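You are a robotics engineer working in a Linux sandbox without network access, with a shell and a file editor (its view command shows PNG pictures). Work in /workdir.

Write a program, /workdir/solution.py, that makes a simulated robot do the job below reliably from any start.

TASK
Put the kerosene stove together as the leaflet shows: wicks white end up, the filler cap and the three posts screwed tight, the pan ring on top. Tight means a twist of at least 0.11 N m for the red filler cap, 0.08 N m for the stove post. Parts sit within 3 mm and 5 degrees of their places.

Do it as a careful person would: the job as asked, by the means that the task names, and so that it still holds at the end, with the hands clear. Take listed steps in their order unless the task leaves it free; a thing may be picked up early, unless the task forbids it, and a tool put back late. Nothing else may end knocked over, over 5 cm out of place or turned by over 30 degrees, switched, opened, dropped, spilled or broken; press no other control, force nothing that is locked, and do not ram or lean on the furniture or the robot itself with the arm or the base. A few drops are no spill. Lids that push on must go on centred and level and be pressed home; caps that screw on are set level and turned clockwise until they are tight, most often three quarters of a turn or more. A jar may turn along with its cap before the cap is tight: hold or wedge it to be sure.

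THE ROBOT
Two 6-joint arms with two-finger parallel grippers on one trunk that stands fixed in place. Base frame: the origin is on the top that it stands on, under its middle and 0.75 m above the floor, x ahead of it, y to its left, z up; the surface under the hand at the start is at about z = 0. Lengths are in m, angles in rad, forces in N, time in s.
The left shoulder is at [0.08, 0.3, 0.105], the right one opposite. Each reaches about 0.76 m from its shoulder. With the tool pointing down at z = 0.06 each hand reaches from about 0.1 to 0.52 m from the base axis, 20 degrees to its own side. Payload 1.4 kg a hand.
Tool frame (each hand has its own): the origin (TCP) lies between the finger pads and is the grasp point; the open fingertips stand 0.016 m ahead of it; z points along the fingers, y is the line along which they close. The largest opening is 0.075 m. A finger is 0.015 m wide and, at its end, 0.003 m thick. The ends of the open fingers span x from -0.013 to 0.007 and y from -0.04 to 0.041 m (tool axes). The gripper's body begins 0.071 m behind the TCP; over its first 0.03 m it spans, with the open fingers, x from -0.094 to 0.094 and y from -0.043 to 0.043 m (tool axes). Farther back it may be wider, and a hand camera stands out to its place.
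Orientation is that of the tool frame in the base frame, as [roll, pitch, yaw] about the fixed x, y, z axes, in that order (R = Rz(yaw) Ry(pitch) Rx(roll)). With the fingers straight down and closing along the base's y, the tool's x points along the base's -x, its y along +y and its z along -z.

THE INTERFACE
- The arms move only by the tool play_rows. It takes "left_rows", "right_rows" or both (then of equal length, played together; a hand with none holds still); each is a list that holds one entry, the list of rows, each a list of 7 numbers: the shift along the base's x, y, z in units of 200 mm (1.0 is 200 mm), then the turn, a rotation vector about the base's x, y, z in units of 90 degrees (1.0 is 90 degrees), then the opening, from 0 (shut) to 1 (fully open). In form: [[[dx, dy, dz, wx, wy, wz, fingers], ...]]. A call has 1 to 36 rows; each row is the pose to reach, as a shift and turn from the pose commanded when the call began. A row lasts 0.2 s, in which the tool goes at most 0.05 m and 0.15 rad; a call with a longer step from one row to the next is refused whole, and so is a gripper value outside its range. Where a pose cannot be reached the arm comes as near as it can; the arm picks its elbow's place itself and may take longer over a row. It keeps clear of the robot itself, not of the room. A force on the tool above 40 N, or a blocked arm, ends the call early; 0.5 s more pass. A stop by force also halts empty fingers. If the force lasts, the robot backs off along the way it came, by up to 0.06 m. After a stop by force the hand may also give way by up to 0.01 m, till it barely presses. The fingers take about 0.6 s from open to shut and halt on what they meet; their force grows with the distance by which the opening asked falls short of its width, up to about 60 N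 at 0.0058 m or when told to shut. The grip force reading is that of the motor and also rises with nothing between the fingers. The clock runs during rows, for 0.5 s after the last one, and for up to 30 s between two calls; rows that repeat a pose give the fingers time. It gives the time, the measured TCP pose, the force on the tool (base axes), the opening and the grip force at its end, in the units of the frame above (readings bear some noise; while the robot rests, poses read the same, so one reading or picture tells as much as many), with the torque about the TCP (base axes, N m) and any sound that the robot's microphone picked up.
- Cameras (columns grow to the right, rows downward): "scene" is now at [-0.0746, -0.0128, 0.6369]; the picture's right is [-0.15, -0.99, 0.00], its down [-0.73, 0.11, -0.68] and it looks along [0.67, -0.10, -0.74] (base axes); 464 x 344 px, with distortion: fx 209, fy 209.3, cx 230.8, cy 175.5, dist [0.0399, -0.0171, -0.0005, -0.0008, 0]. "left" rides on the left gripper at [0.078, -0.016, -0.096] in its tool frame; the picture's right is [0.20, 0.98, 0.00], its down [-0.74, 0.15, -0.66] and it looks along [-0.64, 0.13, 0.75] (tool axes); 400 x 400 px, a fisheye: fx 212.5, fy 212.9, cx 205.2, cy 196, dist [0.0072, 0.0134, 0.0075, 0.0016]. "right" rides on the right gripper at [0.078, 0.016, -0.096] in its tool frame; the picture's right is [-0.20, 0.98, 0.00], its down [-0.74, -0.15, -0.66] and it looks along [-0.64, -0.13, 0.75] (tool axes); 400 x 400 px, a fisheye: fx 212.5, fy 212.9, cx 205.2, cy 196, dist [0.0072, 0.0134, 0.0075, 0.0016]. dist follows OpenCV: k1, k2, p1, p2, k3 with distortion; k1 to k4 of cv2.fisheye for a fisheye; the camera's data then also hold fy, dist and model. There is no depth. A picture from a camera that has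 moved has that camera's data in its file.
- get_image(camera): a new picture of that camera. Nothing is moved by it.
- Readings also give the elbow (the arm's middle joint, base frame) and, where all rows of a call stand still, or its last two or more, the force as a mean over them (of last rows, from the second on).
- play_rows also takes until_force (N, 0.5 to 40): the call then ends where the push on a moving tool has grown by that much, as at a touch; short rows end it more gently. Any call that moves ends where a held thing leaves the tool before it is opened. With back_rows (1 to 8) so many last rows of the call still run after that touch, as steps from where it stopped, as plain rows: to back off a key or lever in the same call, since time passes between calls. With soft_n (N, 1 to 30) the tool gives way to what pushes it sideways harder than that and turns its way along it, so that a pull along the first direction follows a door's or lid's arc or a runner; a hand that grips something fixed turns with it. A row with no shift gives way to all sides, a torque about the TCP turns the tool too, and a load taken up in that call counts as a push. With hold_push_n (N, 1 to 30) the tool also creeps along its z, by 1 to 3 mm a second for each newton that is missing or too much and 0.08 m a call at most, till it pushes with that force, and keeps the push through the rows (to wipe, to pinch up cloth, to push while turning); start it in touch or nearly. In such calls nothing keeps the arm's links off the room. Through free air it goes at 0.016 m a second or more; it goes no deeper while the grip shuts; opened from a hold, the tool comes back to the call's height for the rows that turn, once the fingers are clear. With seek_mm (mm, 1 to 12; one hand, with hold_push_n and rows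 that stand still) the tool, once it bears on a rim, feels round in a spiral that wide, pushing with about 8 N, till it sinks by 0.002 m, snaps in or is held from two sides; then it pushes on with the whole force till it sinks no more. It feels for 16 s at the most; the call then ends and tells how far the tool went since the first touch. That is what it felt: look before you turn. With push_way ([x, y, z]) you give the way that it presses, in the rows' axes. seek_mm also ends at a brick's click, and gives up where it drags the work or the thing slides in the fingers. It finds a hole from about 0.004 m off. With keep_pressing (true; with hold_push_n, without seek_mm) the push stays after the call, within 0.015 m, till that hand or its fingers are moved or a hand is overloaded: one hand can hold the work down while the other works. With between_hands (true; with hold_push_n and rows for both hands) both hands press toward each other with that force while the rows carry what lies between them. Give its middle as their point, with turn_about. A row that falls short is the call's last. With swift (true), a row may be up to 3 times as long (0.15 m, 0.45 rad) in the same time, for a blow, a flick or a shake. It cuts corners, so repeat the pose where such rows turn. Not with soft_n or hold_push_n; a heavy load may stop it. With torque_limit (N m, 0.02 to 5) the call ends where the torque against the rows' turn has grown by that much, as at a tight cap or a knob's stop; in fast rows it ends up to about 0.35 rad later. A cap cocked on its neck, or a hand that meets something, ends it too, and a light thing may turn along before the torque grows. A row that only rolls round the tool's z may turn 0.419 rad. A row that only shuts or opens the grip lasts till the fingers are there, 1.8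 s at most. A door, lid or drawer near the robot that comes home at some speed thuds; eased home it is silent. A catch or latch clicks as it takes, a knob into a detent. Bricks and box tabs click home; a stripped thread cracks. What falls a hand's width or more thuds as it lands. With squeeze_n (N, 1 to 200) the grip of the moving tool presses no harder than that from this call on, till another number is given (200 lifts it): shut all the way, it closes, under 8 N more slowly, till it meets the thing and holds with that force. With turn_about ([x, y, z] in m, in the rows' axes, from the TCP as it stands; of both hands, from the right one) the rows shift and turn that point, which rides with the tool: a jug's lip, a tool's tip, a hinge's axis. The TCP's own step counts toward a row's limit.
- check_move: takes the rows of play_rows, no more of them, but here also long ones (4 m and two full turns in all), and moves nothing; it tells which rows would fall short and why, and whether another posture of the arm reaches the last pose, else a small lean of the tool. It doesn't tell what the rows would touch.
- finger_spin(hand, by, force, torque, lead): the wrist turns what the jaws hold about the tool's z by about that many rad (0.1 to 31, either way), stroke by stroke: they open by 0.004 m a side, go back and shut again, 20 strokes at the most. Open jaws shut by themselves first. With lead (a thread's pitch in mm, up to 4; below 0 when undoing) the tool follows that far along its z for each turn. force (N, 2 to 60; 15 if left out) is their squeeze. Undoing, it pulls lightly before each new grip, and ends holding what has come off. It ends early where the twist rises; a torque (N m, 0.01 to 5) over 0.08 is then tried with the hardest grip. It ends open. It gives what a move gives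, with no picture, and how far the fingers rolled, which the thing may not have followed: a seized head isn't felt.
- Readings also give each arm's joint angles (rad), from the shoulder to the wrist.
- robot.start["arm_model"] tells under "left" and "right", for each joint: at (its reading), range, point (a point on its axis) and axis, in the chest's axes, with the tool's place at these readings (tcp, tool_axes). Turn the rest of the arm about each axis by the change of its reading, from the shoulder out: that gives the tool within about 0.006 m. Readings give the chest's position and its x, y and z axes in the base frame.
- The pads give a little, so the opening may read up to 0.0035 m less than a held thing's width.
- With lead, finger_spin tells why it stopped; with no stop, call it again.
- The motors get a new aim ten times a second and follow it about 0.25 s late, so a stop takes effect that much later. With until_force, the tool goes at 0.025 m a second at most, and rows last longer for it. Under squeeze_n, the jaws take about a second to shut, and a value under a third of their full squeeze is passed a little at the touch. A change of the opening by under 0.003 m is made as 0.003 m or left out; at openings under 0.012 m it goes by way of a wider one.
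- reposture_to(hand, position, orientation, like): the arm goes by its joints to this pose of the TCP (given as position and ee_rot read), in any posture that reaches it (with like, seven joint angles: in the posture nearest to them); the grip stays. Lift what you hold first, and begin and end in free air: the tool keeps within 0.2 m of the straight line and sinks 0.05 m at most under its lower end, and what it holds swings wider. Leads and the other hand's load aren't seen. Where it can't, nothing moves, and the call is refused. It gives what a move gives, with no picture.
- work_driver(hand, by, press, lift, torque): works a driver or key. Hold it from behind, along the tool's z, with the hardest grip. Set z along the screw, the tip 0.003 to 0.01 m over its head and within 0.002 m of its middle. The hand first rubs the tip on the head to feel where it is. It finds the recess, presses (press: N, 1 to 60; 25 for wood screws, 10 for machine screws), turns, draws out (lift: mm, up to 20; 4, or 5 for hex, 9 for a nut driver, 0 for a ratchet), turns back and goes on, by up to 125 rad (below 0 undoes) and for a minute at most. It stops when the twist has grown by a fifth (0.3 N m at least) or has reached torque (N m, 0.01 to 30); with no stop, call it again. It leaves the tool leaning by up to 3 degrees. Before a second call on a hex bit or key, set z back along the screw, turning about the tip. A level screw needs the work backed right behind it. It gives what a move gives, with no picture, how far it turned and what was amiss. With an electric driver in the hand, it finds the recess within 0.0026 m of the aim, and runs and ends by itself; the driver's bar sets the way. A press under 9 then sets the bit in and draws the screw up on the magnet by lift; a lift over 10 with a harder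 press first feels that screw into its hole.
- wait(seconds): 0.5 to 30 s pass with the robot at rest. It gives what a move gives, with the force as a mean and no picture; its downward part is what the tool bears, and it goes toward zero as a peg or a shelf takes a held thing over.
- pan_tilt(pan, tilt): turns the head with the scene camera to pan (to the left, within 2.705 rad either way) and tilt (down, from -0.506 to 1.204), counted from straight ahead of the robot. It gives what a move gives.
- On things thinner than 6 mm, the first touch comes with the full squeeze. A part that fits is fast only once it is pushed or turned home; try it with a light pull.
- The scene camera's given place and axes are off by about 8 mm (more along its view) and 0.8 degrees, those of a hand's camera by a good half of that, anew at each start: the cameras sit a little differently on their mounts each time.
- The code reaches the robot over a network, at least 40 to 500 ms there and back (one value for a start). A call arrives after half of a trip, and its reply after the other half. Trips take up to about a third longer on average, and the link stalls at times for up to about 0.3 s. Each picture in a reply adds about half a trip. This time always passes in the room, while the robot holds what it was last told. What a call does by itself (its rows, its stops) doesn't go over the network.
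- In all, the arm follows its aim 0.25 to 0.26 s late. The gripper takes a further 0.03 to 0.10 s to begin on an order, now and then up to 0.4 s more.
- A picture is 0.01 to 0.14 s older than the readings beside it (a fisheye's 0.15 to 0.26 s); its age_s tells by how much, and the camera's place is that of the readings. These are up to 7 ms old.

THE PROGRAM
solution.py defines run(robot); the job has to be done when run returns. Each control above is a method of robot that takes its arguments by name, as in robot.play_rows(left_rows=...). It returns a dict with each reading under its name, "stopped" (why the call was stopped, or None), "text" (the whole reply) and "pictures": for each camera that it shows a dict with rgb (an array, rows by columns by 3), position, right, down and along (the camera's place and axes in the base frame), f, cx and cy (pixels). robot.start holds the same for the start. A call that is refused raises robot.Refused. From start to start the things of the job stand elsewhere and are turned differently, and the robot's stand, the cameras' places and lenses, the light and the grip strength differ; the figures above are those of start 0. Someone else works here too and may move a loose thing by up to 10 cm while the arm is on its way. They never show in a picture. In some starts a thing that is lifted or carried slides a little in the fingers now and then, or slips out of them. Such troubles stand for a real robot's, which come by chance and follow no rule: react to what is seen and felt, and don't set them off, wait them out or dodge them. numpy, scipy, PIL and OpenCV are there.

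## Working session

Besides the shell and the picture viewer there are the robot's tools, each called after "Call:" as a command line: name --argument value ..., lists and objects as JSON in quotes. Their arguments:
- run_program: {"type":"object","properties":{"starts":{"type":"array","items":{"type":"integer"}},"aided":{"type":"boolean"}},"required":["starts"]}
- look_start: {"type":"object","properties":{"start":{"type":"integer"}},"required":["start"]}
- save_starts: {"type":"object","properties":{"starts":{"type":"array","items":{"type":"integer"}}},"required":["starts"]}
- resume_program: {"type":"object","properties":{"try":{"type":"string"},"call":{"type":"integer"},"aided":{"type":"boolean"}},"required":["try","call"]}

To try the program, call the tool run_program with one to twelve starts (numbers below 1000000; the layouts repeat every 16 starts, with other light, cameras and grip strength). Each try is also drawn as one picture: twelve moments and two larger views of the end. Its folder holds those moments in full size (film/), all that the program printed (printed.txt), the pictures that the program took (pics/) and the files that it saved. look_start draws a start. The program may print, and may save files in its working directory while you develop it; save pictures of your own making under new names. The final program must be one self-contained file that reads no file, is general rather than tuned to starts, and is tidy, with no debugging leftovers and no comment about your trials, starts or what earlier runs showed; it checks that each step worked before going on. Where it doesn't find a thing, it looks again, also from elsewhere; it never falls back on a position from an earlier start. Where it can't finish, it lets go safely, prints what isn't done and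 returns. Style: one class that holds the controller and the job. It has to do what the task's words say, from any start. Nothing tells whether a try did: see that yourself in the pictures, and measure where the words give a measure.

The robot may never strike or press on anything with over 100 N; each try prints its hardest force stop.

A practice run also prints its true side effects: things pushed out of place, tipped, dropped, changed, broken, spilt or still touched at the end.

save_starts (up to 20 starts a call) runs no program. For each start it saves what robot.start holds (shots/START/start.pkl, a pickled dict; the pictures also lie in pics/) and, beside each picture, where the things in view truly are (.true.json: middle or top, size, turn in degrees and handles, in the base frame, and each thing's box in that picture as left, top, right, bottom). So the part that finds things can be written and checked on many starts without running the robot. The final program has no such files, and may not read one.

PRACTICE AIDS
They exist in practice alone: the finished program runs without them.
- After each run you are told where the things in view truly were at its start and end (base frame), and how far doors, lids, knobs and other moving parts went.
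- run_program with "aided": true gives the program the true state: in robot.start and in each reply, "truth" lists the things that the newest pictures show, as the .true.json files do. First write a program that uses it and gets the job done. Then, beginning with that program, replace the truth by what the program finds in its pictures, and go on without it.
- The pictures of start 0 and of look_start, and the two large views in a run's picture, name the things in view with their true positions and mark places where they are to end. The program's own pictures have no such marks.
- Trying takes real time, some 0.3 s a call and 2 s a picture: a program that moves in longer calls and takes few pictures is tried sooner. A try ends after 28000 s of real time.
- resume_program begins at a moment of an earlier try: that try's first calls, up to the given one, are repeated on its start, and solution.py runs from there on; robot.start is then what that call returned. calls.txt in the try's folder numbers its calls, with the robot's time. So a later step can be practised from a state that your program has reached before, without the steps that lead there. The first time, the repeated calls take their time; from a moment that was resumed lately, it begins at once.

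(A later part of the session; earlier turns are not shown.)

Call:
run_program --starts '[100,101,102,103,104,105,106,107,108,109,110,111]' --aided false

```text
start 100: the program ran to its end; ended at 1544 s after 611 calls; force stops 0; side effects: none; picture: runs/026_start100/film.png
truly, at the start (base frame, m): stove tank middle [0.32, -0.05, 0.064], turned -90.0 degrees; wick tube middle [0.26, 0.12, 0.066], turned -90.0 degrees; wick tube middle [0.26, 0.162, 0.066], turned -90.0 degrees; wick tube middle [0.26, 0.33, 0.066], turned -90.0 degrees; wick tube middle [0.26, 0.204, 0.066], turned -90.0 degrees; wick tube middle [0.26, 0.246, 0.066], turned -90.0 degrees; wide pierced sleeve middle [0.27, -0.405, 0.052], turned 0.0 degrees; wick tube middle [0.26, 0.288, 0.066], turned -90.0 degrees; narrow pierced sleeve middle [0.255, -0.295, 0.052], turned 0.0 degrees; black pan ring middle [0.44, -0.325, 0.02], turned -90.0 degrees; heat shield middle [0.381, 0.269, 0.056], turned 4.0 degrees; flame spreader middle [0.23, -0.215, 0.022], turned 0.0 degrees; red filler cap middle [0.365, 0.135, 0.017], turned 0.0 degrees; stove post middle [0.487, 0.03, 0.085], turned -90.0 degrees; stove post middle [0.487, -0.05, 0.085], turned -90.0 degrees; stove post middle [0.487, -0.13, 0.085], turned -90.0 degrees
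truly, at the end (base frame, m): stove tank middle [0.322, -0.049, 0.064], turned -91.0 degrees; wide pierced sleeve middle [0.322, -0.048, 0.152], turned 87.0 degrees; narrow pierced sleeve middle [0.322, -0.049, 0.152], turned 68.0 degrees; black pan ring middle [0.323, -0.049, 0.222], turned 29.0 degrees; heat shield middle [0.321, -0.049, 0.156], turned -26.0 degrees; flame spreader middle [0.322, -0.049, 0.2], turned 38.0 degrees; red filler cap middle [0.225, -0.047, 0.077], turned -31.0 degrees; stove post middle [0.278, 0.03, 0.149], turned -82.0 degrees; stove post middle [0.275, -0.126, 0.149], turned -112.0 degrees; stove post middle [0.411, -0.05, 0.149], turned -111.0 degrees; kerosene stove board middle [0.465, -0.05, 0.029], turned -90.0 degrees; kerosene stove leaflet middle [0.646, -0.056, 0.142], turned -90.0 degrees
the pan ring slipped out of the right hand
the pan ring slipped out of the right hand
The stove is assembled.
calls 611 pics 183 real 3428 cpu 127 MB 326

start 101: the program ran to its end; ended at 1660 s after 735 calls; force stops 0; side effects: none; picture: runs/026_start101/film.png
truly, at the start (base frame, m): stove tank middle [0.32, 0.0, 0.064], turned -90.0 degrees; wick tube middle [0.26, 0.17, 0.066], turned -90.0 degrees; wick tube middle [0.26, 0.212, 0.066], turned -90.0 degrees; wick tube middle [0.26, 0.38, 0.066], turned -90.0 degrees; wick tube middle [0.26, 0.254, 0.066], turned -90.0 degrees; wick tube middle [0.26, 0.296, 0.066], turned -90.0 degrees; wide pierced sleeve middle [0.27, -0.355, 0.052], turned 0.0 degrees; wick tube middle [0.26, 0.338, 0.066], turned -90.0 degrees; narrow pierced sleeve middle [0.255, -0.245, 0.052], turned 0.0 degrees; black pan ring middle [0.44, -0.275, 0.02], turned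 -90.0 degrees; heat shield middle [0.385, 0.32, 0.056], turned 0.0 degrees; flame spreader middle [0.23, -0.165, 0.022], turned 0.0 degrees; red filler cap middle [0.365, 0.185, 0.017], turned 0.0 degrees; stove post middle [0.487, 0.08, 0.085], turned -90.0 degrees; stove post middle [0.487, 0.0, 0.085], turned -90.0 degrees; stove post middle [0.487, -0.08, 0.085], turned -90.0 degrees
truly, at the end (base frame, m): stove tank middle [0.321, 0.005, 0.064], turned -91.0 degrees; wick tube middle [0.3, -0.026, 0.099], turned -166.0 degrees; wick tube middle [0.356, 0.005, 0.099], turned -72.0 degrees; wick tube middle [0.339, -0.026, 0.099], turned -170.0 degrees; wick tube middle [0.285, 0.006, 0.099], turned -75.0 degrees; wick tube middle [0.302, 0.037, 0.099], turned -149.0 degrees; wide pierced sleeve middle [0.134, -0.059, 0.043], turned -11.0 degrees; wick tube middle [0.34, 0.037, 0.099], turned 164.0 degrees; narrow pierced sleeve middle [0.306, 0.016, 0.153], turned 101.0 degrees; black pan ring middle [0.44, -0.275, 0.02], turned -90.0 degrees; heat shield middle [0.385, 0.32, 0.056], turned 0.0 degrees; flame spreader middle [0.228, -0.136, 0.022], turned 84.0 degrees; red filler cap middle [0.224, 0.007, 0.077], turned -18.0 degrees; stove post middle [0.411, 0.004, 0.149], turned -70.0 degrees; stove post middle [0.323, -0.057, 0.076], turned -100.0 degrees; stove post middle [0.277, 0.084, 0.149], turned -91.0 degrees
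the right hand has lost its grip on the post
the post isn't where it was
the post isn't at its site
the post isn't where it was
the post isn't where it was
the post isn't where it was
the post isn't where it was
the post isn't where it was
Stopped: the post can't be fitted. Not fitted: post, heat shield, pan ring.
calls 735 pics 232 real 3620 cpu 147 MB 327

start 102: the program ran to its end; ended at 1935 s after 687 calls; force stops 0; side effects: none; picture: runs/026_start102/film.png
truly, at the start (base frame, m): stove tank middle [0.32, 0.0, 0.064], turned -90.0 degrees; wick tube middle [0.26, 0.17, 0.066], turned -90.0 degrees; wick tube middle [0.26, 0.212, 0.066], turned -90.0 degrees; wick tube middle [0.26, 0.38, 0.066], turned -90.0 degrees; wick tube middle [0.26, 0.254, 0.066], turned -90.0 degrees; wick tube middle [0.26, 0.296, 0.066], turned -90.0 degrees; wide pierced sleeve middle [0.27, -0.355, 0.052], turned 0.0 degrees; wick tube middle [0.26, 0.338, 0.066], turned -90.0 degrees; narrow pierced sleeve middle [0.255, -0.245, 0.052], turned 0.0 degrees; black pan ring middle [0.44, -0.275, 0.02], turned -90.0 degrees; heat shield middle [0.385, 0.32, 0.056], turned 0.0 degrees; flame spreader middle [0.23, -0.165, 0.022], turned 0.0 degrees; red filler cap middle [0.365, 0.185, 0.017], turned 0.0 degrees; stove post middle [0.487, 0.08, 0.085], turned -90.0 degrees; stove post middle [0.487, 0.0, 0.085], turned -90.0 degrees; stove post middle [0.487, -0.08, 0.085], turned -90.0 degrees
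truly, at the end (base frame, m): stove tank middle [0.318, 0.0, 0.064], turned -89.0 degrees; wide pierced sleeve middle [0.317, 0.0, 0.152], turned 67.0 degrees; narrow pierced sleeve middle [0.318, 0.0, 0.152], turned 52.0 degrees; black pan ring middle [0.317, 0.0, 0.222], turned -89.0 degrees; heat shield middle [0.318, 0.0, 0.156], turned -81.0 degrees; flame spreader middle [0.319, 0.0, 0.2], turned 32.0 degrees; red filler cap middle [0.221, -0.002, 0.077], turned -16.0 degrees; stove post middle [0.408, 0.002, 0.149], turned -69.0 degrees; stove post middle [0.274, -0.079, 0.149], turned -79.0 degrees; stove post middle [0.271, 0.077, 0.149], turned -87.0 degrees; kerosene stove board middle [0.465, 0.0, 0.029], turned -90.0 degrees; kerosene stove leaflet middle [0.646, -0.006, 0.142], turned -90.0 degrees
The stove is assembled.
calls 687 pics 187 real 4140 cpu 133 MB 327

start 103: the program ran to its end; ended at 1524 s after 639 calls; force stops 0; side effects: none; picture: runs/026_start103/film.png
truly, at the start (base frame, m): stove tank middle [0.32, 0.0, 0.064], turned -90.0 degrees; wick tube middle [0.26, 0.17, 0.066], turned -90.0 degrees; wick tube middle [0.26, 0.212, 0.066], turned -90.0 degrees; wick tube middle [0.26, 0.38, 0.066], turned -90.0 degrees; wick tube middle [0.26, 0.254, 0.066], turned -90.0 degrees; wick tube middle [0.26, 0.296, 0.066], turned -90.0 degrees; wide pierced sleeve middle [0.27, -0.355, 0.052], turned 0.0 degrees; wick tube middle [0.26, 0.338, 0.066], turned -90.0 degrees; narrow pierced sleeve middle [0.255, -0.245, 0.052], turned 0.0 degrees; black pan ring middle [0.44, -0.275, 0.02], turned -90.0 degrees; heat shield middle [0.385, 0.32, 0.056], turned 0.0 degrees; flame spreader middle [0.23,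 -0.165, 0.022], turned 0.0 degrees; red filler cap middle [0.365, 0.185, 0.017], turned 0.0 degrees; stove post middle [0.487, 0.08, 0.085], turned -90.0 degrees; stove post middle [0.487, 0.0, 0.085], turned -90.0 degrees; stove post middle [0.487, -0.08, 0.085], turned -90.0 degrees
truly, at the end (base frame, m): stove tank middle [0.32, 0.004, 0.064], turned -92.0 degrees; wide pierced sleeve middle [0.32, 0.003, 0.152], turned 65.0 degrees; narrow pierced sleeve middle [0.319, 0.004, 0.152], turned 47.0 degrees; black pan ring middle [0.32, 0.003, 0.222], turned -93.0 degrees; heat shield middle [0.32, 0.003, 0.156], turned -42.0 degrees; flame spreader middle [0.319, 0.005, 0.2], turned 25.0 degrees; red filler cap middle [0.223, 0.008, 0.077], turned -20.0 degrees; stove post middle [0.278, 0.083, 0.149], turned -84.0 degrees; stove post middle [0.272, -0.072, 0.149], turned -99.0 degrees; stove post middle [0.41, 0.0, 0.149], turned -111.0 degrees; kerosene stove board middle [0.465, 0.0, 0.029], turned -90.0 degrees
The stove is assembled.
calls 639 pics 191 real 3507 cpu 133 MB 324

start 104: the program ran to its end; ended at 1639 s after 662 calls; force stops 0; side effects: none; picture: runs/026_start104/film.png
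truly, at the start (base frame, m): stove tank middle [0.32, -0.05, 0.064], turned -90.0 degrees; wick tube middle [0.26, 0.12, 0.066], turned -90.0 degrees; wick tube middle [0.26, 0.162, 0.066], turned -90.0 degrees; wick tube middle [0.26, 0.33, 0.066], turned -90.0 degrees; wick tube middle [0.26, 0.204, 0.066], turned -90.0 degrees; wick tube middle [0.26, 0.246, 0.066], turned -90.0 degrees; wide pierced sleeve middle [0.27, -0.405, 0.052], turned 0.0 degrees; wick tube middle [0.26, 0.288, 0.066], turned -90.0 degrees; narrow pierced sleeve middle [0.255, -0.295, 0.052], turned 0.0 degrees; black pan ring middle [0.44, -0.325, 0.02], turned -90.0 degrees; heat shield middle [0.385, 0.27, 0.056], turned 0.0 degrees; flame spreader middle [0.23, -0.215, 0.022], turned 0.0 degrees; red filler cap middle [0.365, 0.135, 0.017], turned 0.0 degrees; stove post middle [0.487, 0.03, 0.085], turned -90.0 degrees; stove post middle [0.487, -0.05, 0.085], turned -90.0 degrees; stove post middle [0.487, -0.13, 0.085], turned -90.0 degrees
truly, at the end (base frame, m): stove tank middle [0.322, -0.048, 0.064], turned -90.0 degrees; wide pierced sleeve middle [0.321, -0.047, 0.152], turned 67.0 degrees; narrow pierced sleeve middle [0.322, -0.048, 0.152], turned 57.0 degrees; black pan ring middle [0.323, -0.048, 0.222], turned 30.0 degrees; heat shield middle [0.322, -0.049, 0.156], turned -25.0 degrees; flame spreader middle [0.322, -0.047, 0.2], turned 39.0 degrees; red filler cap middle [0.225, -0.049, 0.077], turned -30.0 degrees; stove post middle [0.276, 0.029, 0.149], turned -81.0 degrees; stove post middle [0.277, -0.127, 0.149], turned -117.0 degrees; stove post middle [0.412, -0.048, 0.149], turned -119.0 degrees; kerosene stove board middle [0.465, -0.05, 0.029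], turned -90.0 degrees; kerosene stove leaflet middle [0.646, -0.056, 0.142], turned -90.0 degrees
the right hand has lost its grip on the filler cap
The stove is assembled.
calls 662 pics 190 real 3628 cpu 127 MB 324

start 105: the program ran to its end; ended at 1914 s after 747 calls; force stops 0; side effects: none; picture: runs/026_start105/film.png
truly, at the start (base frame, m): stove tank middle [0.32, 0.0, 0.064], turned -90.0 degrees; wick tube middle [0.26, 0.17, 0.066], turned -90.0 degrees; wick tube middle [0.26, 0.212, 0.066], turned -90.0 degrees; wick tube middle [0.26, 0.38, 0.066], turned -90.0 degrees; wick tube middle [0.26, 0.254, 0.066], turned -90.0 degrees; wick tube middle [0.26, 0.296, 0.066], turned -90.0 degrees; wide pierced sleeve middle [0.27, -0.355, 0.052], turned 0.0 degrees; wick tube middle [0.26, 0.338, 0.066], turned -90.0 degrees; narrow pierced sleeve middle [0.255, -0.245, 0.052], turned 0.0 degrees; black pan ring middle [0.44, -0.275, 0.02], turned -90.0 degrees; heat shield middle [0.385, 0.32, 0.056], turned 0.0 degrees; flame spreader middle [0.23, -0.165, 0.022], turned 0.0 degrees; red filler cap middle [0.365, 0.185, 0.017], turned 0.0 degrees; stove post middle [0.487, 0.08, 0.085], turned -90.0 degrees; stove post middle [0.487, 0.0, 0.085], turned -90.0 degrees; stove post middle [0.487, -0.08, 0.085], turned -90.0 degrees
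truly, at the end (base frame, m): stove tank middle [0.318, -0.001, 0.064], turned -90.0 degrees; wide pierced sleeve middle [0.318, 0.001, 0.152], turned 53.0 degrees; narrow pierced sleeve middle [0.318, 0.0, 0.152], turned 60.0 degrees; black pan ring middle [0.317, 0.0, 0.222], turned -89.0 degrees; heat shield middle [0.318, -0.002, 0.156], turned -17.0 degrees; flame spreader middle [0.319, 0.001, 0.2], turned 21.0 degrees; red filler cap middle [0.221, -0.001, 0.077], turned -21.0 degrees; stove post middle [0.273, 0.077, 0.149], turned -83.0 degrees; stove post middle [0.273, -0.079, 0.149], turned -107.0 degrees; stove post middle [0.408, -0.001, 0.149], turned -108.0 degrees; kerosene stove board middle [0.465, 0.0, 0.029], turned -90.0 degrees; kerosene stove leaflet middle [0.646, -0.006, 0.142], turned -90.0 degrees
the pan ring slipped out of the right hand
The stove is assembled.
calls 747 pics 206 real 4235 cpu 142 MB 326

start 106: the program ran to its end; ended at 1651 s after 591 calls; force stops 0; side effects: none; picture: runs/026_start106/film.png
truly, at the start (base frame, m): stove tank middle [0.32, 0.0, 0.064], turned -90.0 degrees; wick tube middle [0.26, 0.17, 0.066], turned -90.0 degrees; wick tube middle [0.26, 0.212, 0.066], turned -90.0 degrees; wick tube middle [0.26, 0.38, 0.066], turned -90.0 degrees; wick tube middle [0.26, 0.254, 0.066], turned -90.0 degrees; wick tube middle [0.26, 0.296, 0.066], turned -90.0 degrees; wide pierced sleeve middle [0.27, -0.355, 0.052], turned 0.0 degrees; wick tube middle [0.26, 0.338, 0.066], turned -90.0 degrees; narrow pierced sleeve middle [0.255, -0.245, 0.052], turned 0.0 degrees; black pan ring middle [0.44, -0.275, 0.02], turned -90.0 degrees; heat shield middle [0.385, 0.32, 0.056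], turned 0.0 degrees; flame spreader middle [0.23, -0.165, 0.022], turned 0.0 degrees; red filler cap middle [0.365, 0.185, 0.017], turned 0.0 degrees; stove post middle [0.487, 0.08, 0.085], turned -90.0 degrees; stove post middle [0.487, 0.0, 0.085], turned -90.0 degrees; stove post middle [0.487, -0.08, 0.085], turned -90.0 degrees
truly, at the end (base frame, m): stove tank middle [0.319, 0.002, 0.064], turned -93.0 degrees; wide pierced sleeve middle [0.318, 0.003, 0.152], turned 76.0 degrees; narrow pierced sleeve middle [0.319, 0.001, 0.152], turned 48.0 degrees; black pan ring middle [0.319, 0.002, 0.222], turned -93.0 degrees; heat shield middle [0.319, 0.002, 0.156], turned -83.0 degrees; flame spreader middle [0.32, 0.002, 0.2], turned 18.0 degrees; red filler cap middle [0.222, 0.006, 0.077], turned -19.0 degrees; stove post middle [0.409, -0.002, 0.149], turned -74.0 degrees; stove post middle [0.271, -0.074, 0.149], turned -101.0 degrees; stove post middle [0.278, 0.082, 0.149], turned -94.0 degrees; kerosene stove board middle [0.465, 0.0, 0.029], turned -90.0 degrees
The stove is assembled.
calls 591 pics 167 real 3507 cpu 118 MB 327

start 107: the program ran to its end; ended at 1481 s after 638 calls; force stops 0; side effects: none; picture: runs/026_start107/film.png
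truly, at the start (base frame, m): stove tank middle [0.27, 0.0, 0.064], turned -90.0 degrees; wick tube middle [0.21, 0.17, 0.066], turned -90.0 degrees; wick tube middle [0.21, 0.212, 0.066], turned -90.0 degrees; wick tube middle [0.21, 0.254, 0.066], turned -90.0 degrees; wick tube middle [0.21, 0.296, 0.066], turned -90.0 degrees; wide pierced sleeve middle [0.22, -0.355, 0.052], turned 0.0 degrees; wick tube middle [0.21, 0.338, 0.066], turned -90.0 degrees; narrow pierced sleeve middle [0.205, -0.245, 0.052], turned 0.0 degrees; black pan ring middle [0.39, -0.275, 0.02], turned -90.0 degrees; heat shield middle [0.335, 0.32, 0.056], turned 0.0 degrees; flame spreader middle [0.18, -0.165, 0.022], turned 0.0 degrees; red filler cap middle [0.315, 0.185, 0.017], turned 0.0 degrees; stove post middle [0.437, 0.08, 0.085], turned -90.0 degrees; stove post middle [0.437, 0.0, 0.085], turned -90.0 degrees; stove post middle [0.437, -0.08, 0.085], turned -90.0 degrees; kerosene stove board middle [0.415, 0.0, 0.029], turned -90.0 degrees
truly, at the end (base frame, m): stove tank middle [0.271, 0.004, 0.064], turned -92.0 degrees; wide pierced sleeve middle [0.271, 0.004, 0.152], turned 95.0 degrees; narrow pierced sleeve middle [0.272, 0.003, 0.152], turned 68.0 degrees; black pan ring middle [0.27, 0.004, 0.222], turned -92.0 degrees; heat shield middle [0.271, 0.004, 0.156], turned -48.0 degrees; flame spreader middle [0.273, 0.003, 0.2], turned 37.0 degrees; red filler cap middle [0.174, 0.008, 0.077], turned -52.0 degrees; stove post middle [0.361, 0.001, 0.149], turned -73.0 degrees; stove post middle [0.229, 0.084, 0.149], turned -82.0 degrees; stove post middle [0.224, -0.072, 0.149], turned -90.0 degrees; kerosene stove board middle [0.415, 0.0, 0.029], turned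 -90.0 degrees; kerosene stove leaflet middle [0.596, -0.006, 0.142], turned -90.0 degrees
The stove is assembled.
calls 638 pics 187 real 3347 cpu 128 MB 326

start 108: the program ran to its end; ended at 1495 s after 603 calls; force stops 0; side effects: none; picture: runs/026_start108/film.png
truly, at the start (base frame, m): stove tank middle [0.32, 0.05, 0.064], turned -90.0 degrees; wick tube middle [0.26, 0.22, 0.066], turned -90.0 degrees; wick tube middle [0.26, 0.262, 0.066], turned -90.0 degrees; wick tube middle [0.26, 0.43, 0.066], turned -90.0 degrees; wick tube middle [0.26, 0.304, 0.066], turned -90.0 degrees; wick tube middle [0.26, 0.346, 0.066], turned -90.0 degrees; wide pierced sleeve middle [0.27, -0.305, 0.052], turned 0.0 degrees; wick tube middle [0.26, 0.388, 0.066], turned -90.0 degrees; narrow pierced sleeve middle [0.255, -0.195, 0.052], turned 0.0 degrees; black pan ring middle [0.44, -0.225, 0.02], turned -90.0 degrees; heat shield middle [0.385, 0.37, 0.056], turned 0.0 degrees; flame spreader middle [0.23, -0.115, 0.022], turned 0.0 degrees; red filler cap middle [0.365, 0.235, 0.017], turned 0.0 degrees; stove post middle [0.487, 0.13, 0.085], turned -90.0 degrees; stove post middle [0.487, 0.05, 0.085], turned -90.0 degrees; stove post middle [0.487, -0.03, 0.085], turned -90.0 degrees
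truly, at the end (base frame, m): stove tank middle [0.316, 0.053, 0.064], turned -92.0 degrees; wide pierced sleeve middle [0.315, 0.054, 0.152], turned 66.0 degrees; narrow pierced sleeve middle [0.317, 0.053, 0.152], turned 27.0 degrees; black pan ring middle [0.317, 0.053, 0.222], turned -92.0 degrees; heat shield middle [0.316, 0.053, 0.156], turned -29.0 degrees; flame spreader middle [0.317, 0.054, 0.2], turned -1.0 degrees; red filler cap middle [0.219, 0.057, 0.077], turned -20.0 degrees; stove post middle [0.406, 0.049, 0.149], turned -67.0 degrees; stove post middle [0.268, -0.023, 0.149], turned -102.0 degrees; stove post middle [0.274, 0.133, 0.149], turned -90.0 degrees; kerosene stove board middle [0.465, 0.05, 0.029], turned -90.0 degrees; kerosene stove leaflet middle [0.646, 0.044, 0.142], turned -90.0 degrees
the narrow sleeve isn't where it was
The stove is assembled.
calls 603 pics 180 real 3377 cpu 123 MB 326

start 109: the program ran to its end; ended at 1864 s after 695 calls; force stops 0; side effects: none; picture: runs/026_start109/film.png
truly, at the start (base frame, m): stove tank middle [0.32, 0.0, 0.064], turned -90.0 degrees; wick tube middle [0.26, 0.17, 0.066], turned -90.0 degrees; wick tube middle [0.26, 0.212, 0.066], turned -90.0 degrees; wick tube middle [0.26, 0.38, 0.066], turned -90.0 degrees; wick tube middle [0.26, 0.254, 0.066], turned -90.0 degrees; wick tube middle [0.26, 0.296, 0.066], turned -90.0 degrees; wide pierced sleeve middle [0.27, -0.355, 0.052], turned 0.0 degrees; wick tube middle [0.26, 0.338, 0.066], turned -90.0 degrees; narrow pierced sleeve middle [0.255, -0.245, 0.052], turned 0.0 degrees; black pan ring middle [0.44, -0.275, 0.02], turned -90.0 degrees; heat shield middle [0.385, 0.32, 0.056],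 turned 0.0 degrees; flame spreader middle [0.23, -0.165, 0.022], turned 0.0 degrees; red filler cap middle [0.365, 0.185, 0.017], turned 0.0 degrees; stove post middle [0.487, 0.08, 0.085], turned -90.0 degrees; stove post middle [0.487, 0.0, 0.085], turned -90.0 degrees; stove post middle [0.487, -0.08, 0.085], turned -90.0 degrees
truly, at the end (base frame, m): stove tank middle [0.32, 0.001, 0.064], turned -90.0 degrees; wide pierced sleeve middle [0.319, 0.002, 0.152], turned 44.0 degrees; narrow pierced sleeve middle [0.32, 0.001, 0.152], turned 61.0 degrees; black pan ring middle [0.321, 0.001, 0.222], turned -90.0 degrees; heat shield middle [0.32, 0.001, 0.156], turned -17.0 degrees; flame spreader middle [0.321, 0.002, 0.2], turned 30.0 degrees; red filler cap middle [0.223, 0.001, 0.077], turned -19.0 degrees; stove post middle [0.275, 0.079, 0.149], turned -71.0 degrees; stove post middle [0.275, -0.077, 0.149], turned -124.0 degrees; stove post middle [0.41, 0.002, 0.149], turned -110.0 degrees; kerosene stove board middle [0.465, 0.0, 0.029], turned -90.0 degrees
the post won't go on
the right hand has lost its grip on the post
the heat shield isn't where it was
The stove is assembled.
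calls 695 pics 226 real 4122 cpu 160 MB 324

start 110: the program ran to its end; ended at 1560 s after 673 calls; force stops 0; side effects: none; picture: runs/026_start110/film.png
truly, at the start (base frame, m): stove tank middle [0.32, 0.0, 0.064], turned -90.0 degrees; wick tube middle [0.26, 0.17, 0.066], turned -90.0 degrees; wick tube middle [0.26, 0.212, 0.066], turned -90.0 degrees; wick tube middle [0.26, 0.38, 0.066], turned -90.0 degrees; wick tube middle [0.26, 0.254, 0.066], turned -90.0 degrees; wick tube middle [0.26, 0.296, 0.066], turned -90.0 degrees; wide pierced sleeve middle [0.27, -0.355, 0.052], turned 0.0 degrees; wick tube middle [0.26, 0.338, 0.066], turned -90.0 degrees; narrow pierced sleeve middle [0.255, -0.245, 0.052], turned 0.0 degrees; black pan ring middle [0.44, -0.275, 0.02], turned -90.0 degrees; heat shield middle [0.385, 0.32, 0.056], turned 0.0 degrees; flame spreader middle [0.23, -0.165, 0.022], turned 0.0 degrees; red filler cap middle [0.365, 0.185, 0.017], turned 0.0 degrees; stove post middle [0.487, 0.08, 0.085], turned -90.0 degrees; stove post middle [0.487, 0.0, 0.085], turned -90.0 degrees; stove post middle [0.487, -0.08, 0.085], turned -90.0 degrees
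truly, at the end (base frame, m): stove tank middle [0.32, -0.003, 0.064], turned -91.0 degrees; wide pierced sleeve middle [0.32, -0.001, 0.152], turned 74.0 degrees; narrow pierced sleeve middle [0.32, -0.002, 0.152], turned 47.0 degrees; black pan ring middle [0.319, -0.003, 0.222], turned -91.0 degrees; heat shield middle [0.319, -0.003, 0.156], turned -18.0 degrees; flame spreader middle [0.319, -0.002, 0.2], turned 28.0 degrees; red filler cap middle [0.223, -0.002, 0.077], turned -19.0 degrees; stove post middle [0.41, -0.004, 0.149], turned -72.0 degrees; stove post middle [0.276, 0.076, 0.149], turned -81.0 degrees; stove post middle [0.274, -0.08, 0.149], turned -111.0 degrees; kerosene stove board middle [0.465, 0.0, 0.029], turned -90.0 degrees
The stove is assembled.
calls 673 pics 191 real 3483 cpu 128 MB 327

start 111: the program ran to its end; ended at 1387 s after 562 calls; force stops 0; side effects: none; picture: runs/026_start111/film.png
truly, at the start (base frame, m): stove tank middle [0.27, 0.0, 0.064], turned -90.0 degrees; wick tube middle [0.21, 0.17, 0.066], turned -90.0 degrees; wick tube middle [0.21, 0.212, 0.066], turned -90.0 degrees; wick tube middle [0.21, 0.254, 0.066], turned -90.0 degrees; wick tube middle [0.21, 0.296, 0.066], turned -90.0 degrees; wide pierced sleeve middle [0.22, -0.355, 0.052], turned 0.0 degrees; wick tube middle [0.21, 0.338, 0.066], turned -90.0 degrees; narrow pierced sleeve middle [0.205, -0.245, 0.052], turned 0.0 degrees; black pan ring middle [0.39, -0.275, 0.02], turned -90.0 degrees; heat shield middle [0.334, 0.32, 0.056], turned 0.0 degrees; flame spreader middle [0.18, -0.165, 0.022], turned 0.0 degrees; red filler cap middle [0.315, 0.185, 0.017], turned 0.0 degrees; stove post middle [0.437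, 0.08, 0.085], turned -90.0 degrees; stove post middle [0.437, 0.0, 0.085], turned -90.0 degrees; stove post middle [0.437, -0.08, 0.085], turned -90.0 degrees; kerosene stove board middle [0.415, 0.0, 0.029], turned -90.0 degrees
truly, at the end (base frame, m): stove tank middle [0.273, 0.004, 0.064], turned -95.0 degrees; wide pierced sleeve middle [0.273, 0.005, 0.152], turned 98.0 degrees; narrow pierced sleeve middle [0.273, 0.003, 0.152], turned 68.0 degrees; black pan ring middle [0.274, 0.004, 0.222], turned -95.0 degrees; heat shield middle [0.273, 0.004, 0.156], turned -22.0 degrees; flame spreader middle [0.274, 0.004, 0.2], turned -36.0 degrees; red filler cap middle [0.177, 0.012, 0.077], turned -48.0 degrees; stove post middle [0.363, -0.004, 0.149], turned -75.0 degrees; stove post middle [0.235, 0.085, 0.149], turned -85.0 degrees; stove post middle [0.222, -0.07, 0.149], turned -93.0 degrees; kerosene stove board middle [0.415, 0.0, 0.029], turned -90.0 degrees; kerosene stove leaflet middle [0.596, -0.006, 0.142], turned -90.0 degrees
The stove is assembled.
calls 562 pics 177 real 3140 cpu 121 MB 331
```

```bash
cd /workdir && cp -r src old/src_026 && grep -n "PRINT\|=== PICK" runs/026_start101/log.txt | cut -c1-170 | tail -24
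```

```text
145:[195] === PICK wick left score 1.73 pitch 30 az 0 0 sweep 0 [-62.1 252.2  27. ] t 473.9
164:[218] === PICK wick left score 1.85 pitch 20 az 0 -60 sweep 0 [-60.2 294.9  27. ] t 517.7
185:[241] === PICK narrow right score 2.01 pitch 28 az 0 50 sweep 0 [ -60.7 -246.1    0. ] t 557.5
204:[262] === PICK wide right score 1.64 pitch 39 az -20 60 sweep 0 [ -46.1 -355.3   -0. ] t 596.4
225:[287] === PICK spreader right score 1.71 pitch 34 az 30 40 sweep 0 [ -87.6 -166.2   -0. ] t 643.0
248:[316] === PICK post left score 1.04 pitch 42 az -58 -40 sweep 120 [168.   80.2  -0. ] t 690.8
286:[370] === PICK post right score 1.17 pitch 42 az 58 60 sweep 120 [168.3 -81.9  -0. ] t 884.5
323:[424] === PICK post right score 1.51 pitch 50 az 57 50 sweep 120 [169.   -3.2  -0. ] t 1081.1
388:[617] PRINT the right hand has lost its grip on the post
393:[622] === PICK post right score 1.70 pitch 50 az 49 50 sweep 120 [-45.  -77.9  61.1] t 1407.7
396:[624] PRINT the post isn't where it was
400:[630] PRINT the post isn't at its site
408:[639] === PICK post left score 0.99 pitch 50 az -2 -50 sweep 60 [249.2 504.   -0. ] t 1442.5
411:[641] PRINT the post isn't where it was
428:[667] === PICK post right score 1.77 pitch 50 az 13 50 sweep 120 [ 232.4 -150.1    0. ] t 1505.5
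431:[669] PRINT the post isn't where it was
445:[689] === PICK post right score 1.75 pitch 50 az -34 50 sweep 120 [ 321.3 -532.5    0. ] t 1552.7
448:[691] PRINT the post isn't where it was
462:[711] === PICK post right score 1.77 pitch 50 az -30 50 sweep 120 [ 286.2 -536.9    0. ] t 1599.9
465:[713] PRINT the post isn't where it was
478:[732] === PICK post right score 1.68 pitch 50 az -24 50 sweep 120 [ 338.9 -521.4   -0. ] t 1644.4
481:[734] PRINT the post isn't where it was
482:[734] PRINT Stopped: the post can't be fitted. Not fitted: post, heat shield, pan ring.
484:[735] PRINT calls 735 pics 232 real 3620 cpu 147 MB 327
```

View /workdir/runs/026_start101/film.png

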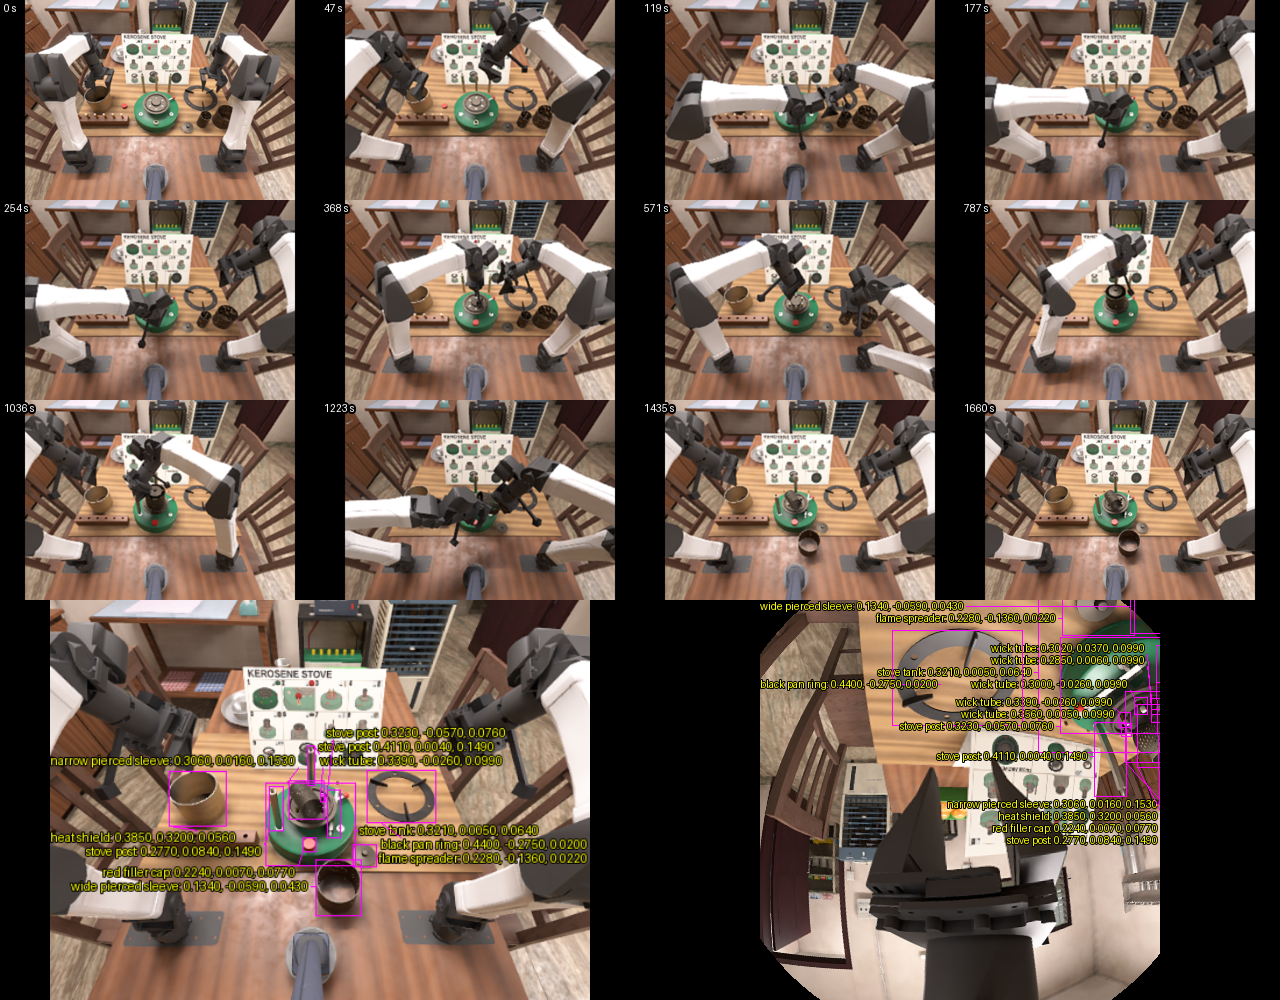

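```bash
cd /workdir && sed -n 320,400p runs/026_start101/log.txt | cut -c1-235
```

```text
[422] lift calls 1 cpu 0.0 ('right', 0.04, 'z', 0.239)
[424] SEAT post reg 240/324 371/424 cert 0.63 [ 0.8  0.4 -0.2 -0.   0.  -0.2]  mine [315.5  18.4  -1.1] t 1081.1 
[424] checkpoint step12
[424] === PICK post right score 1.51 pitch 50 az 57 50 sweep 120 [169.   -3.2  -0. ] t 1081.1
[425] travel calls 1 cpu 0.2 ('right', array([0.5, 0.9, 2. ]), 't', 1089.0)
[427] glide calls 1 cpu 0.0 ('right', True, array([-0.4,  0.6, -1.5,  0.2,  0.3,  0.7]))
[427] settle calls 0 cpu 0.0 [-0.5  0.7  0.5  0.2  0.3  0.7]
[428] set_fingers calls 1 cpu 0.0 ('right', 'gap', 0.0143, 31.7)
[428] picked cert 0.71 [167.2  -2.7  -0.5   0.    0.   58. ] gap 0.0143  
[429] lift calls 1 cpu 0.0 ('right', 0.045, 'z', 0.173)
[430] travel calls 1 cpu 0.1 ('left', array([0.9, 2.5, 1.8]), 't', 1104.2)
[432] travel calls 1 cpu 0.3 ('right', array([ 4. ,  9.5, 24.5]), 't', 1112.7)
[434] glide calls 1 cpu 0.0 ('right', True, array([ 6.8, 13.8, 24.2,  5. , -3.2,  1.1]))
[436] find_held calls 2 cpu 1.5 ('reg 449/612 348/537 355/535 428/608', [(85, 175), (41, 118)], 'at', array([-28. , -44.5, 116.3,   4.9,  -6.4,  50.7]), 'pinch', array([ -5.1,  -0.1, 125.4]), '', '')
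[437] glide calls 1 cpu 0.0 ('right', True, array([ 5.9, 13.3, 22.7,  5.6, -3.4,  1.2]))
[447] settle calls 10 cpu 0.0 [ 9.2 15.8 15.9  7.3 -8.7  4.4]
[449] find_held calls 2 cpu 1.4 ('reg 347/492 405/599', [(64, 168), (36, 137)], 'at', array([-32. , -53.8, 107.4,   6.1, -16.2,  54.3]), 'pinch', array([ -7.7,  -0.1, 125.6]), '', '')
[450] glide calls 1 cpu 0.0 ('right', True, array([ 5. , 11.9, 22.2,  5.4, -2.6,  0.7]))
[460] settle calls 10 cpu 0.0 [ 9.8 14.4 14.5  7.  -8.1  4.7]
[462] find_held calls 2 cpu 1.4 ('reg 385/528 420/600', [(54, 166), (36, 135)], 'at', array([-35. , -59. , 105.4,   5.7, -14.1,  55.1]), 'pinch', array([ -7.4,  -0.2, 125. ]), '', '')
[463] glide calls 1 cpu 0.0 ('right', True, array([ 1.5,  9. , 20.8,  4.8, -2. ,  1.1]))
[473] settle calls 10 cpu 0.0 [ 6.3 10.8 12.9  6.6 -8.6  6.3]
[475] find_held calls 2 cpu 1.5 ('reg 383/533 423/606', [(58, 166), (28, 132)], 'at', array([-39.4, -66.7,  99.8,   4. , -12.3,  56.3]), 'pinch', array([ -7.8,  -0.3, 125.7]), '', '')
[476] glide calls 1 cpu 0.0 ('right', True, array([-1.3,  5.4, 15.5,  3.6, -1.2,  1.1]))
[486] settle calls 10 cpu 0.0 [ 4.   6.3  9.7  2.5 -7.1  8.7]
[488] glide calls 1 cpu 0.0 ('right', True, array([ 0.1, 10.7, 34.8,  6.5, -3.4,  1.5]))
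[490] find_held calls 2 cpu 1.5 ('reg 400/562 408/581', [(68, 157), (27, 126)], 'at', array([-27.8, -42.5, 111.1,   7.7, -12.9,  50. ]), 'pinch', array([ -6.9,   0.1, 123.6]), '', '')
[491] glide calls 1 cpu 0.0 ('right', True, array([ 8.1, 16.7, 24. ,  5.9, -3.9,  0.6]))
[493] find_held calls 2 cpu 1.4 ('reg 454/598 398/595', [(68, 155), (30, 134)], 'at', array([-29.4, -44.9, 113.3,   4.6,  -6.1,  50.9]), 'pinch', array([ -8. ,   0.2, 123.8]), '', '')
[494] glide calls 1 cpu 0.0 ('right', True, array([-3.3,  1.6, 10.2,  2.7, -1. ,  0.9]))
[504] settle calls 10 cpu 0.0 [ -79.9 -106.7  -43.8  -20.5   15.     4.3]
[506] find_held calls 2 cpu 1.3 ('reg 84/125 418/603', [(30, 160), (25, 109)], 'at', array([-125.9, -189.9,   42.3,  -13. ,   22.8,   54.2]), 'pinch', array([ -7. ,   0.9, 123.8]), '', '')
[507] glide calls 1 cpu 0.0 ('right', True, array([-30.5, -46.2, -42.1, -14. ,   9.6,   0.3]))
[517] settle calls 10 cpu 0.0 [-141.2 -183.4  -37.6  -28.2   21.2  -14.7]
[519] find_held calls 2 cpu 1.2 ('reg 142/171 439/605', [(19, 162), (23, 84)], 'at', array([-186.2, -264.7,   47.3,  -17.3,   30.7,   33.3]), 'pinch', array([ -5.2,   0.3, 122.9]), '', '')
[521] glide calls 2 cpu 0.0 ('right', True, array([-10.7, -22.4, -36.1,  -8.7,   5. ,  -1. ]))
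[531] settle calls 10 cpu 0.0 [ -78.6 -101.8  -54.8  -15.4   12.2   -9.8]
[533] find_held calls 2 cpu 1.3 ('reg 217/259 431/606', [(44, 157), (25, 109)], 'at', array([-118. , -179.8,   24.4,   -8.8,   16.1,   39.5]), 'pinch', array([ -6.4,   3.1, 123.1]), '', '')
[534] glide calls 1 cpu 0.0 ('right', True, array([-30.1, -57.1, -47.2, -16.8,   9.7,  -2.4]))
[544] settle calls 10 cpu 0.0 [-55.1 -72.7 -38.1 -15.9  10.6  -0.2]
[546] glide calls 1 cpu 0.0 ('right', True, array([ -8. , -13.1, -24.5,  -5.5,   3.7,  -0.7]))
[548] find_held calls 2 cpu 1.3 ('reg 272/329 437/600', [(43, 157), (34, 110)], 'at', array([ -62.1, -108.7,   37.2,   -4.4,    7.3,   48.9]), 'pinch', array([ -7. ,   4.5, 125.9]), '', '')
[549] glide calls 1 cpu 0.0 ('right', True, array([ -9.7, -11.4, -24.4,  -4.7,   4.1,  -0. ]))
[551] find_held calls 2 cpu 1.3 ('reg 278/382 426/602', [(49, 168), (31, 132)], 'at', array([-60.2, -99.4,  62.2,  -2. ,   4.4,  49.9]), 'pinch', array([ -7.8,   5.6, 125.7]), '', '')
[552] glide calls 1 cpu 0.0 ('right', True, array([ -7. ,  -9.6, -14.8,  -3.6,   3. ,  -0. ]))
[562] settle calls 10 cpu 0.0 [-6.3 -6.1 -5.8 -2.8  3.4 -0.7]
[564] find_held calls 2 cpu 1.4 ('reg 302/435 438/593', [(69, 168), (42, 136)], 'at', array([-53.2, -87.7,  76.9,  -1.3,   4.5,  49.1]), 'pinch', array([ -6.4,   5.1, 126. ]), '', '')
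[565] glide calls 1 cpu 0.0 ('right', True, array([ -5. ,  -8. , -15.5,  -3.3,   2.7,  -0.3]))
[575] settle calls 10 cpu 0.0 [-2.6 -2.6 -2.6 -0.6  1.6 -1.4]
[577] find_held calls 2 cpu 1.4 ('reg 334/467 425/593', [(59, 172), (50, 130)], 'at', array([-49.8, -82.7,  79.9,   0.2,   1.3,  48.7]), 'pinch', array([ -5.4,   5.2, 124.6]), '', '')
[578] glide calls 1 cpu 0.0 ('right', True, array([-2.9, -4.5, -9.8, -2.3,  1.6,  0. ]))
[588] settle calls 10 cpu 0.0 [-0.  -0.5 -0.1 -0.3  1.3 -1.5]
[590] find_held calls 2 cpu 1.4 ('reg 335/478 428/596', [(63, 172), (39, 129)], 'at', array([-45.1, -78.8,  81.6,   1.2,  -0.4,  48.6]), 'pinch', array([ -4. ,   5. , 124.1]), '', '')
[590] settle calls 0 cpu 0.0 [-0.2 -0.3 -0.   0.4  0.8 -1.4]
[592] glide calls 1 cpu 0.0 ('right', True, array([-1.5, -3.8, -8.1, -1.8,  1.4, -0. ]))
[594] find_held calls 2 cpu 1.3 ('reg 324/429 429/587', [(42, 173), (36, 118)], 'at', array([-48.2, -86.7,  56. ,  -0.8,   2.1,  49.7]), 'pinch', array([ -4.1,   5.6, 125.3]), '', '')
[595] glide calls 1 cpu 0.0 ('right', True, array([ -0.8,  -2. , -12.5,  -2.1,   1.8,   0.1]))
[597] find_held calls 2 cpu 1.4 ('reg 351/461 412/591', [(66, 177), (34, 125)], 'at', array([-51.2, -87.3,  75.1,  -1.3,   3.3,  50.2]), 'pinch', array([ -1.8,   6.4, 125.1]), '', '')
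[598] glide calls 1 cpu 0.0 ('right', True, array([-0.9, -1.6, -6.2, -1. ,  1.1, -0.1]))
[606] settle calls 8 cpu 0.0 [-0.7 -0.2 -0.2 -0.1  0.5 -0.1]
[608] find_held calls 2 cpu 1.6 ('reg 354/488 439/595', [(72, 179), (38, 124)], 'at', array([-44.9, -78.8,  81.4,   0.4,  -0.7,  49.6]), 'pinch', array([ -0.2,   6.9, 125. ]), '', '')
[609] settle calls 1 cpu 0.0 [ 0.3 -0.   0.8  0.2  0.1 -0.7]
[611] glide calls 1 cpu 0.0 ('right', True, array([ 1.1, -1.1, -4.6, -1.1,  0.5, -0. ]))
[613] find_held calls 2 cpu 1.5 ('reg 336/466 421/583', [(51, 172), (35, 114)], 'at', array([-44.9, -79.9,  61.1,  -0.3,   0.1,  50. ]), 'pinch', array([  1.8,   7.2, 125.1]), '', '')
[613] put calls 184 cpu 26.8 ('t', 1378.5)
[614] travel calls 1 cpu 0.1 ('left', array([ 0.7, -0.5, -0.3]), 't', 1385.6)
[615] stroke calls 1 cpu 0.0 (True, 60, '', 60, 'gap', 0.0143, array([-0.1,  1.8, -1.4, -0.4,  0.4]), 't', 1389.1)
[616]   !! play_rows {'heard': 'thud'}
[617] PRINT the right hand has lost its grip on the post
[618] set_fingers calls 1 cpu 0.0 ('right', 'gap', 0.0281, 0.0)
[619] lift calls 1 cpu 0.0 ('right', 0.04, 'z', 0.241)
[620] travel calls 1 cpu 0.0 ('right', array([-0.6, -0.7, -0.1]), 't', 1407.7)
[622] find_stove calls 3 cpu 0.4 (array([316.8,  18.9,   9. ,   0. ,   0. ,  -1.5]), 'reg 336/473 188/273')
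[622] === PICK post right score 1.70 pitch 50 az 49 50 sweep 120 [-45.  -77.9  61.1] t 1407.7
[623] travel calls 1 cpu 0.1 ('right', array([ 1. ,  1.3, -3.2]), 't', 1413.5)
[624] picked cert 0.02 [-39.3 -86.5  61.1   0.   -0.   46.2] gap 0.04  
[624] PRINT the post isn't where it was
[625] travel calls 1 cpu 0.0 ('right', array([-1.3, -0.5, -2.7]), 't', 1417.8)
[627] find_stove calls 3 cpu 0.4 (array([317.4,  18.8,   9. ,   0. ,   0. ,  -1.5]), 'reg 330/472 209/297')
[628] travel calls 1 cpu 0.0 ('right', array([-1. ,  2.1,  3.8]), 't', 1423.0)
[630] PRINT the post isn't at its site
```

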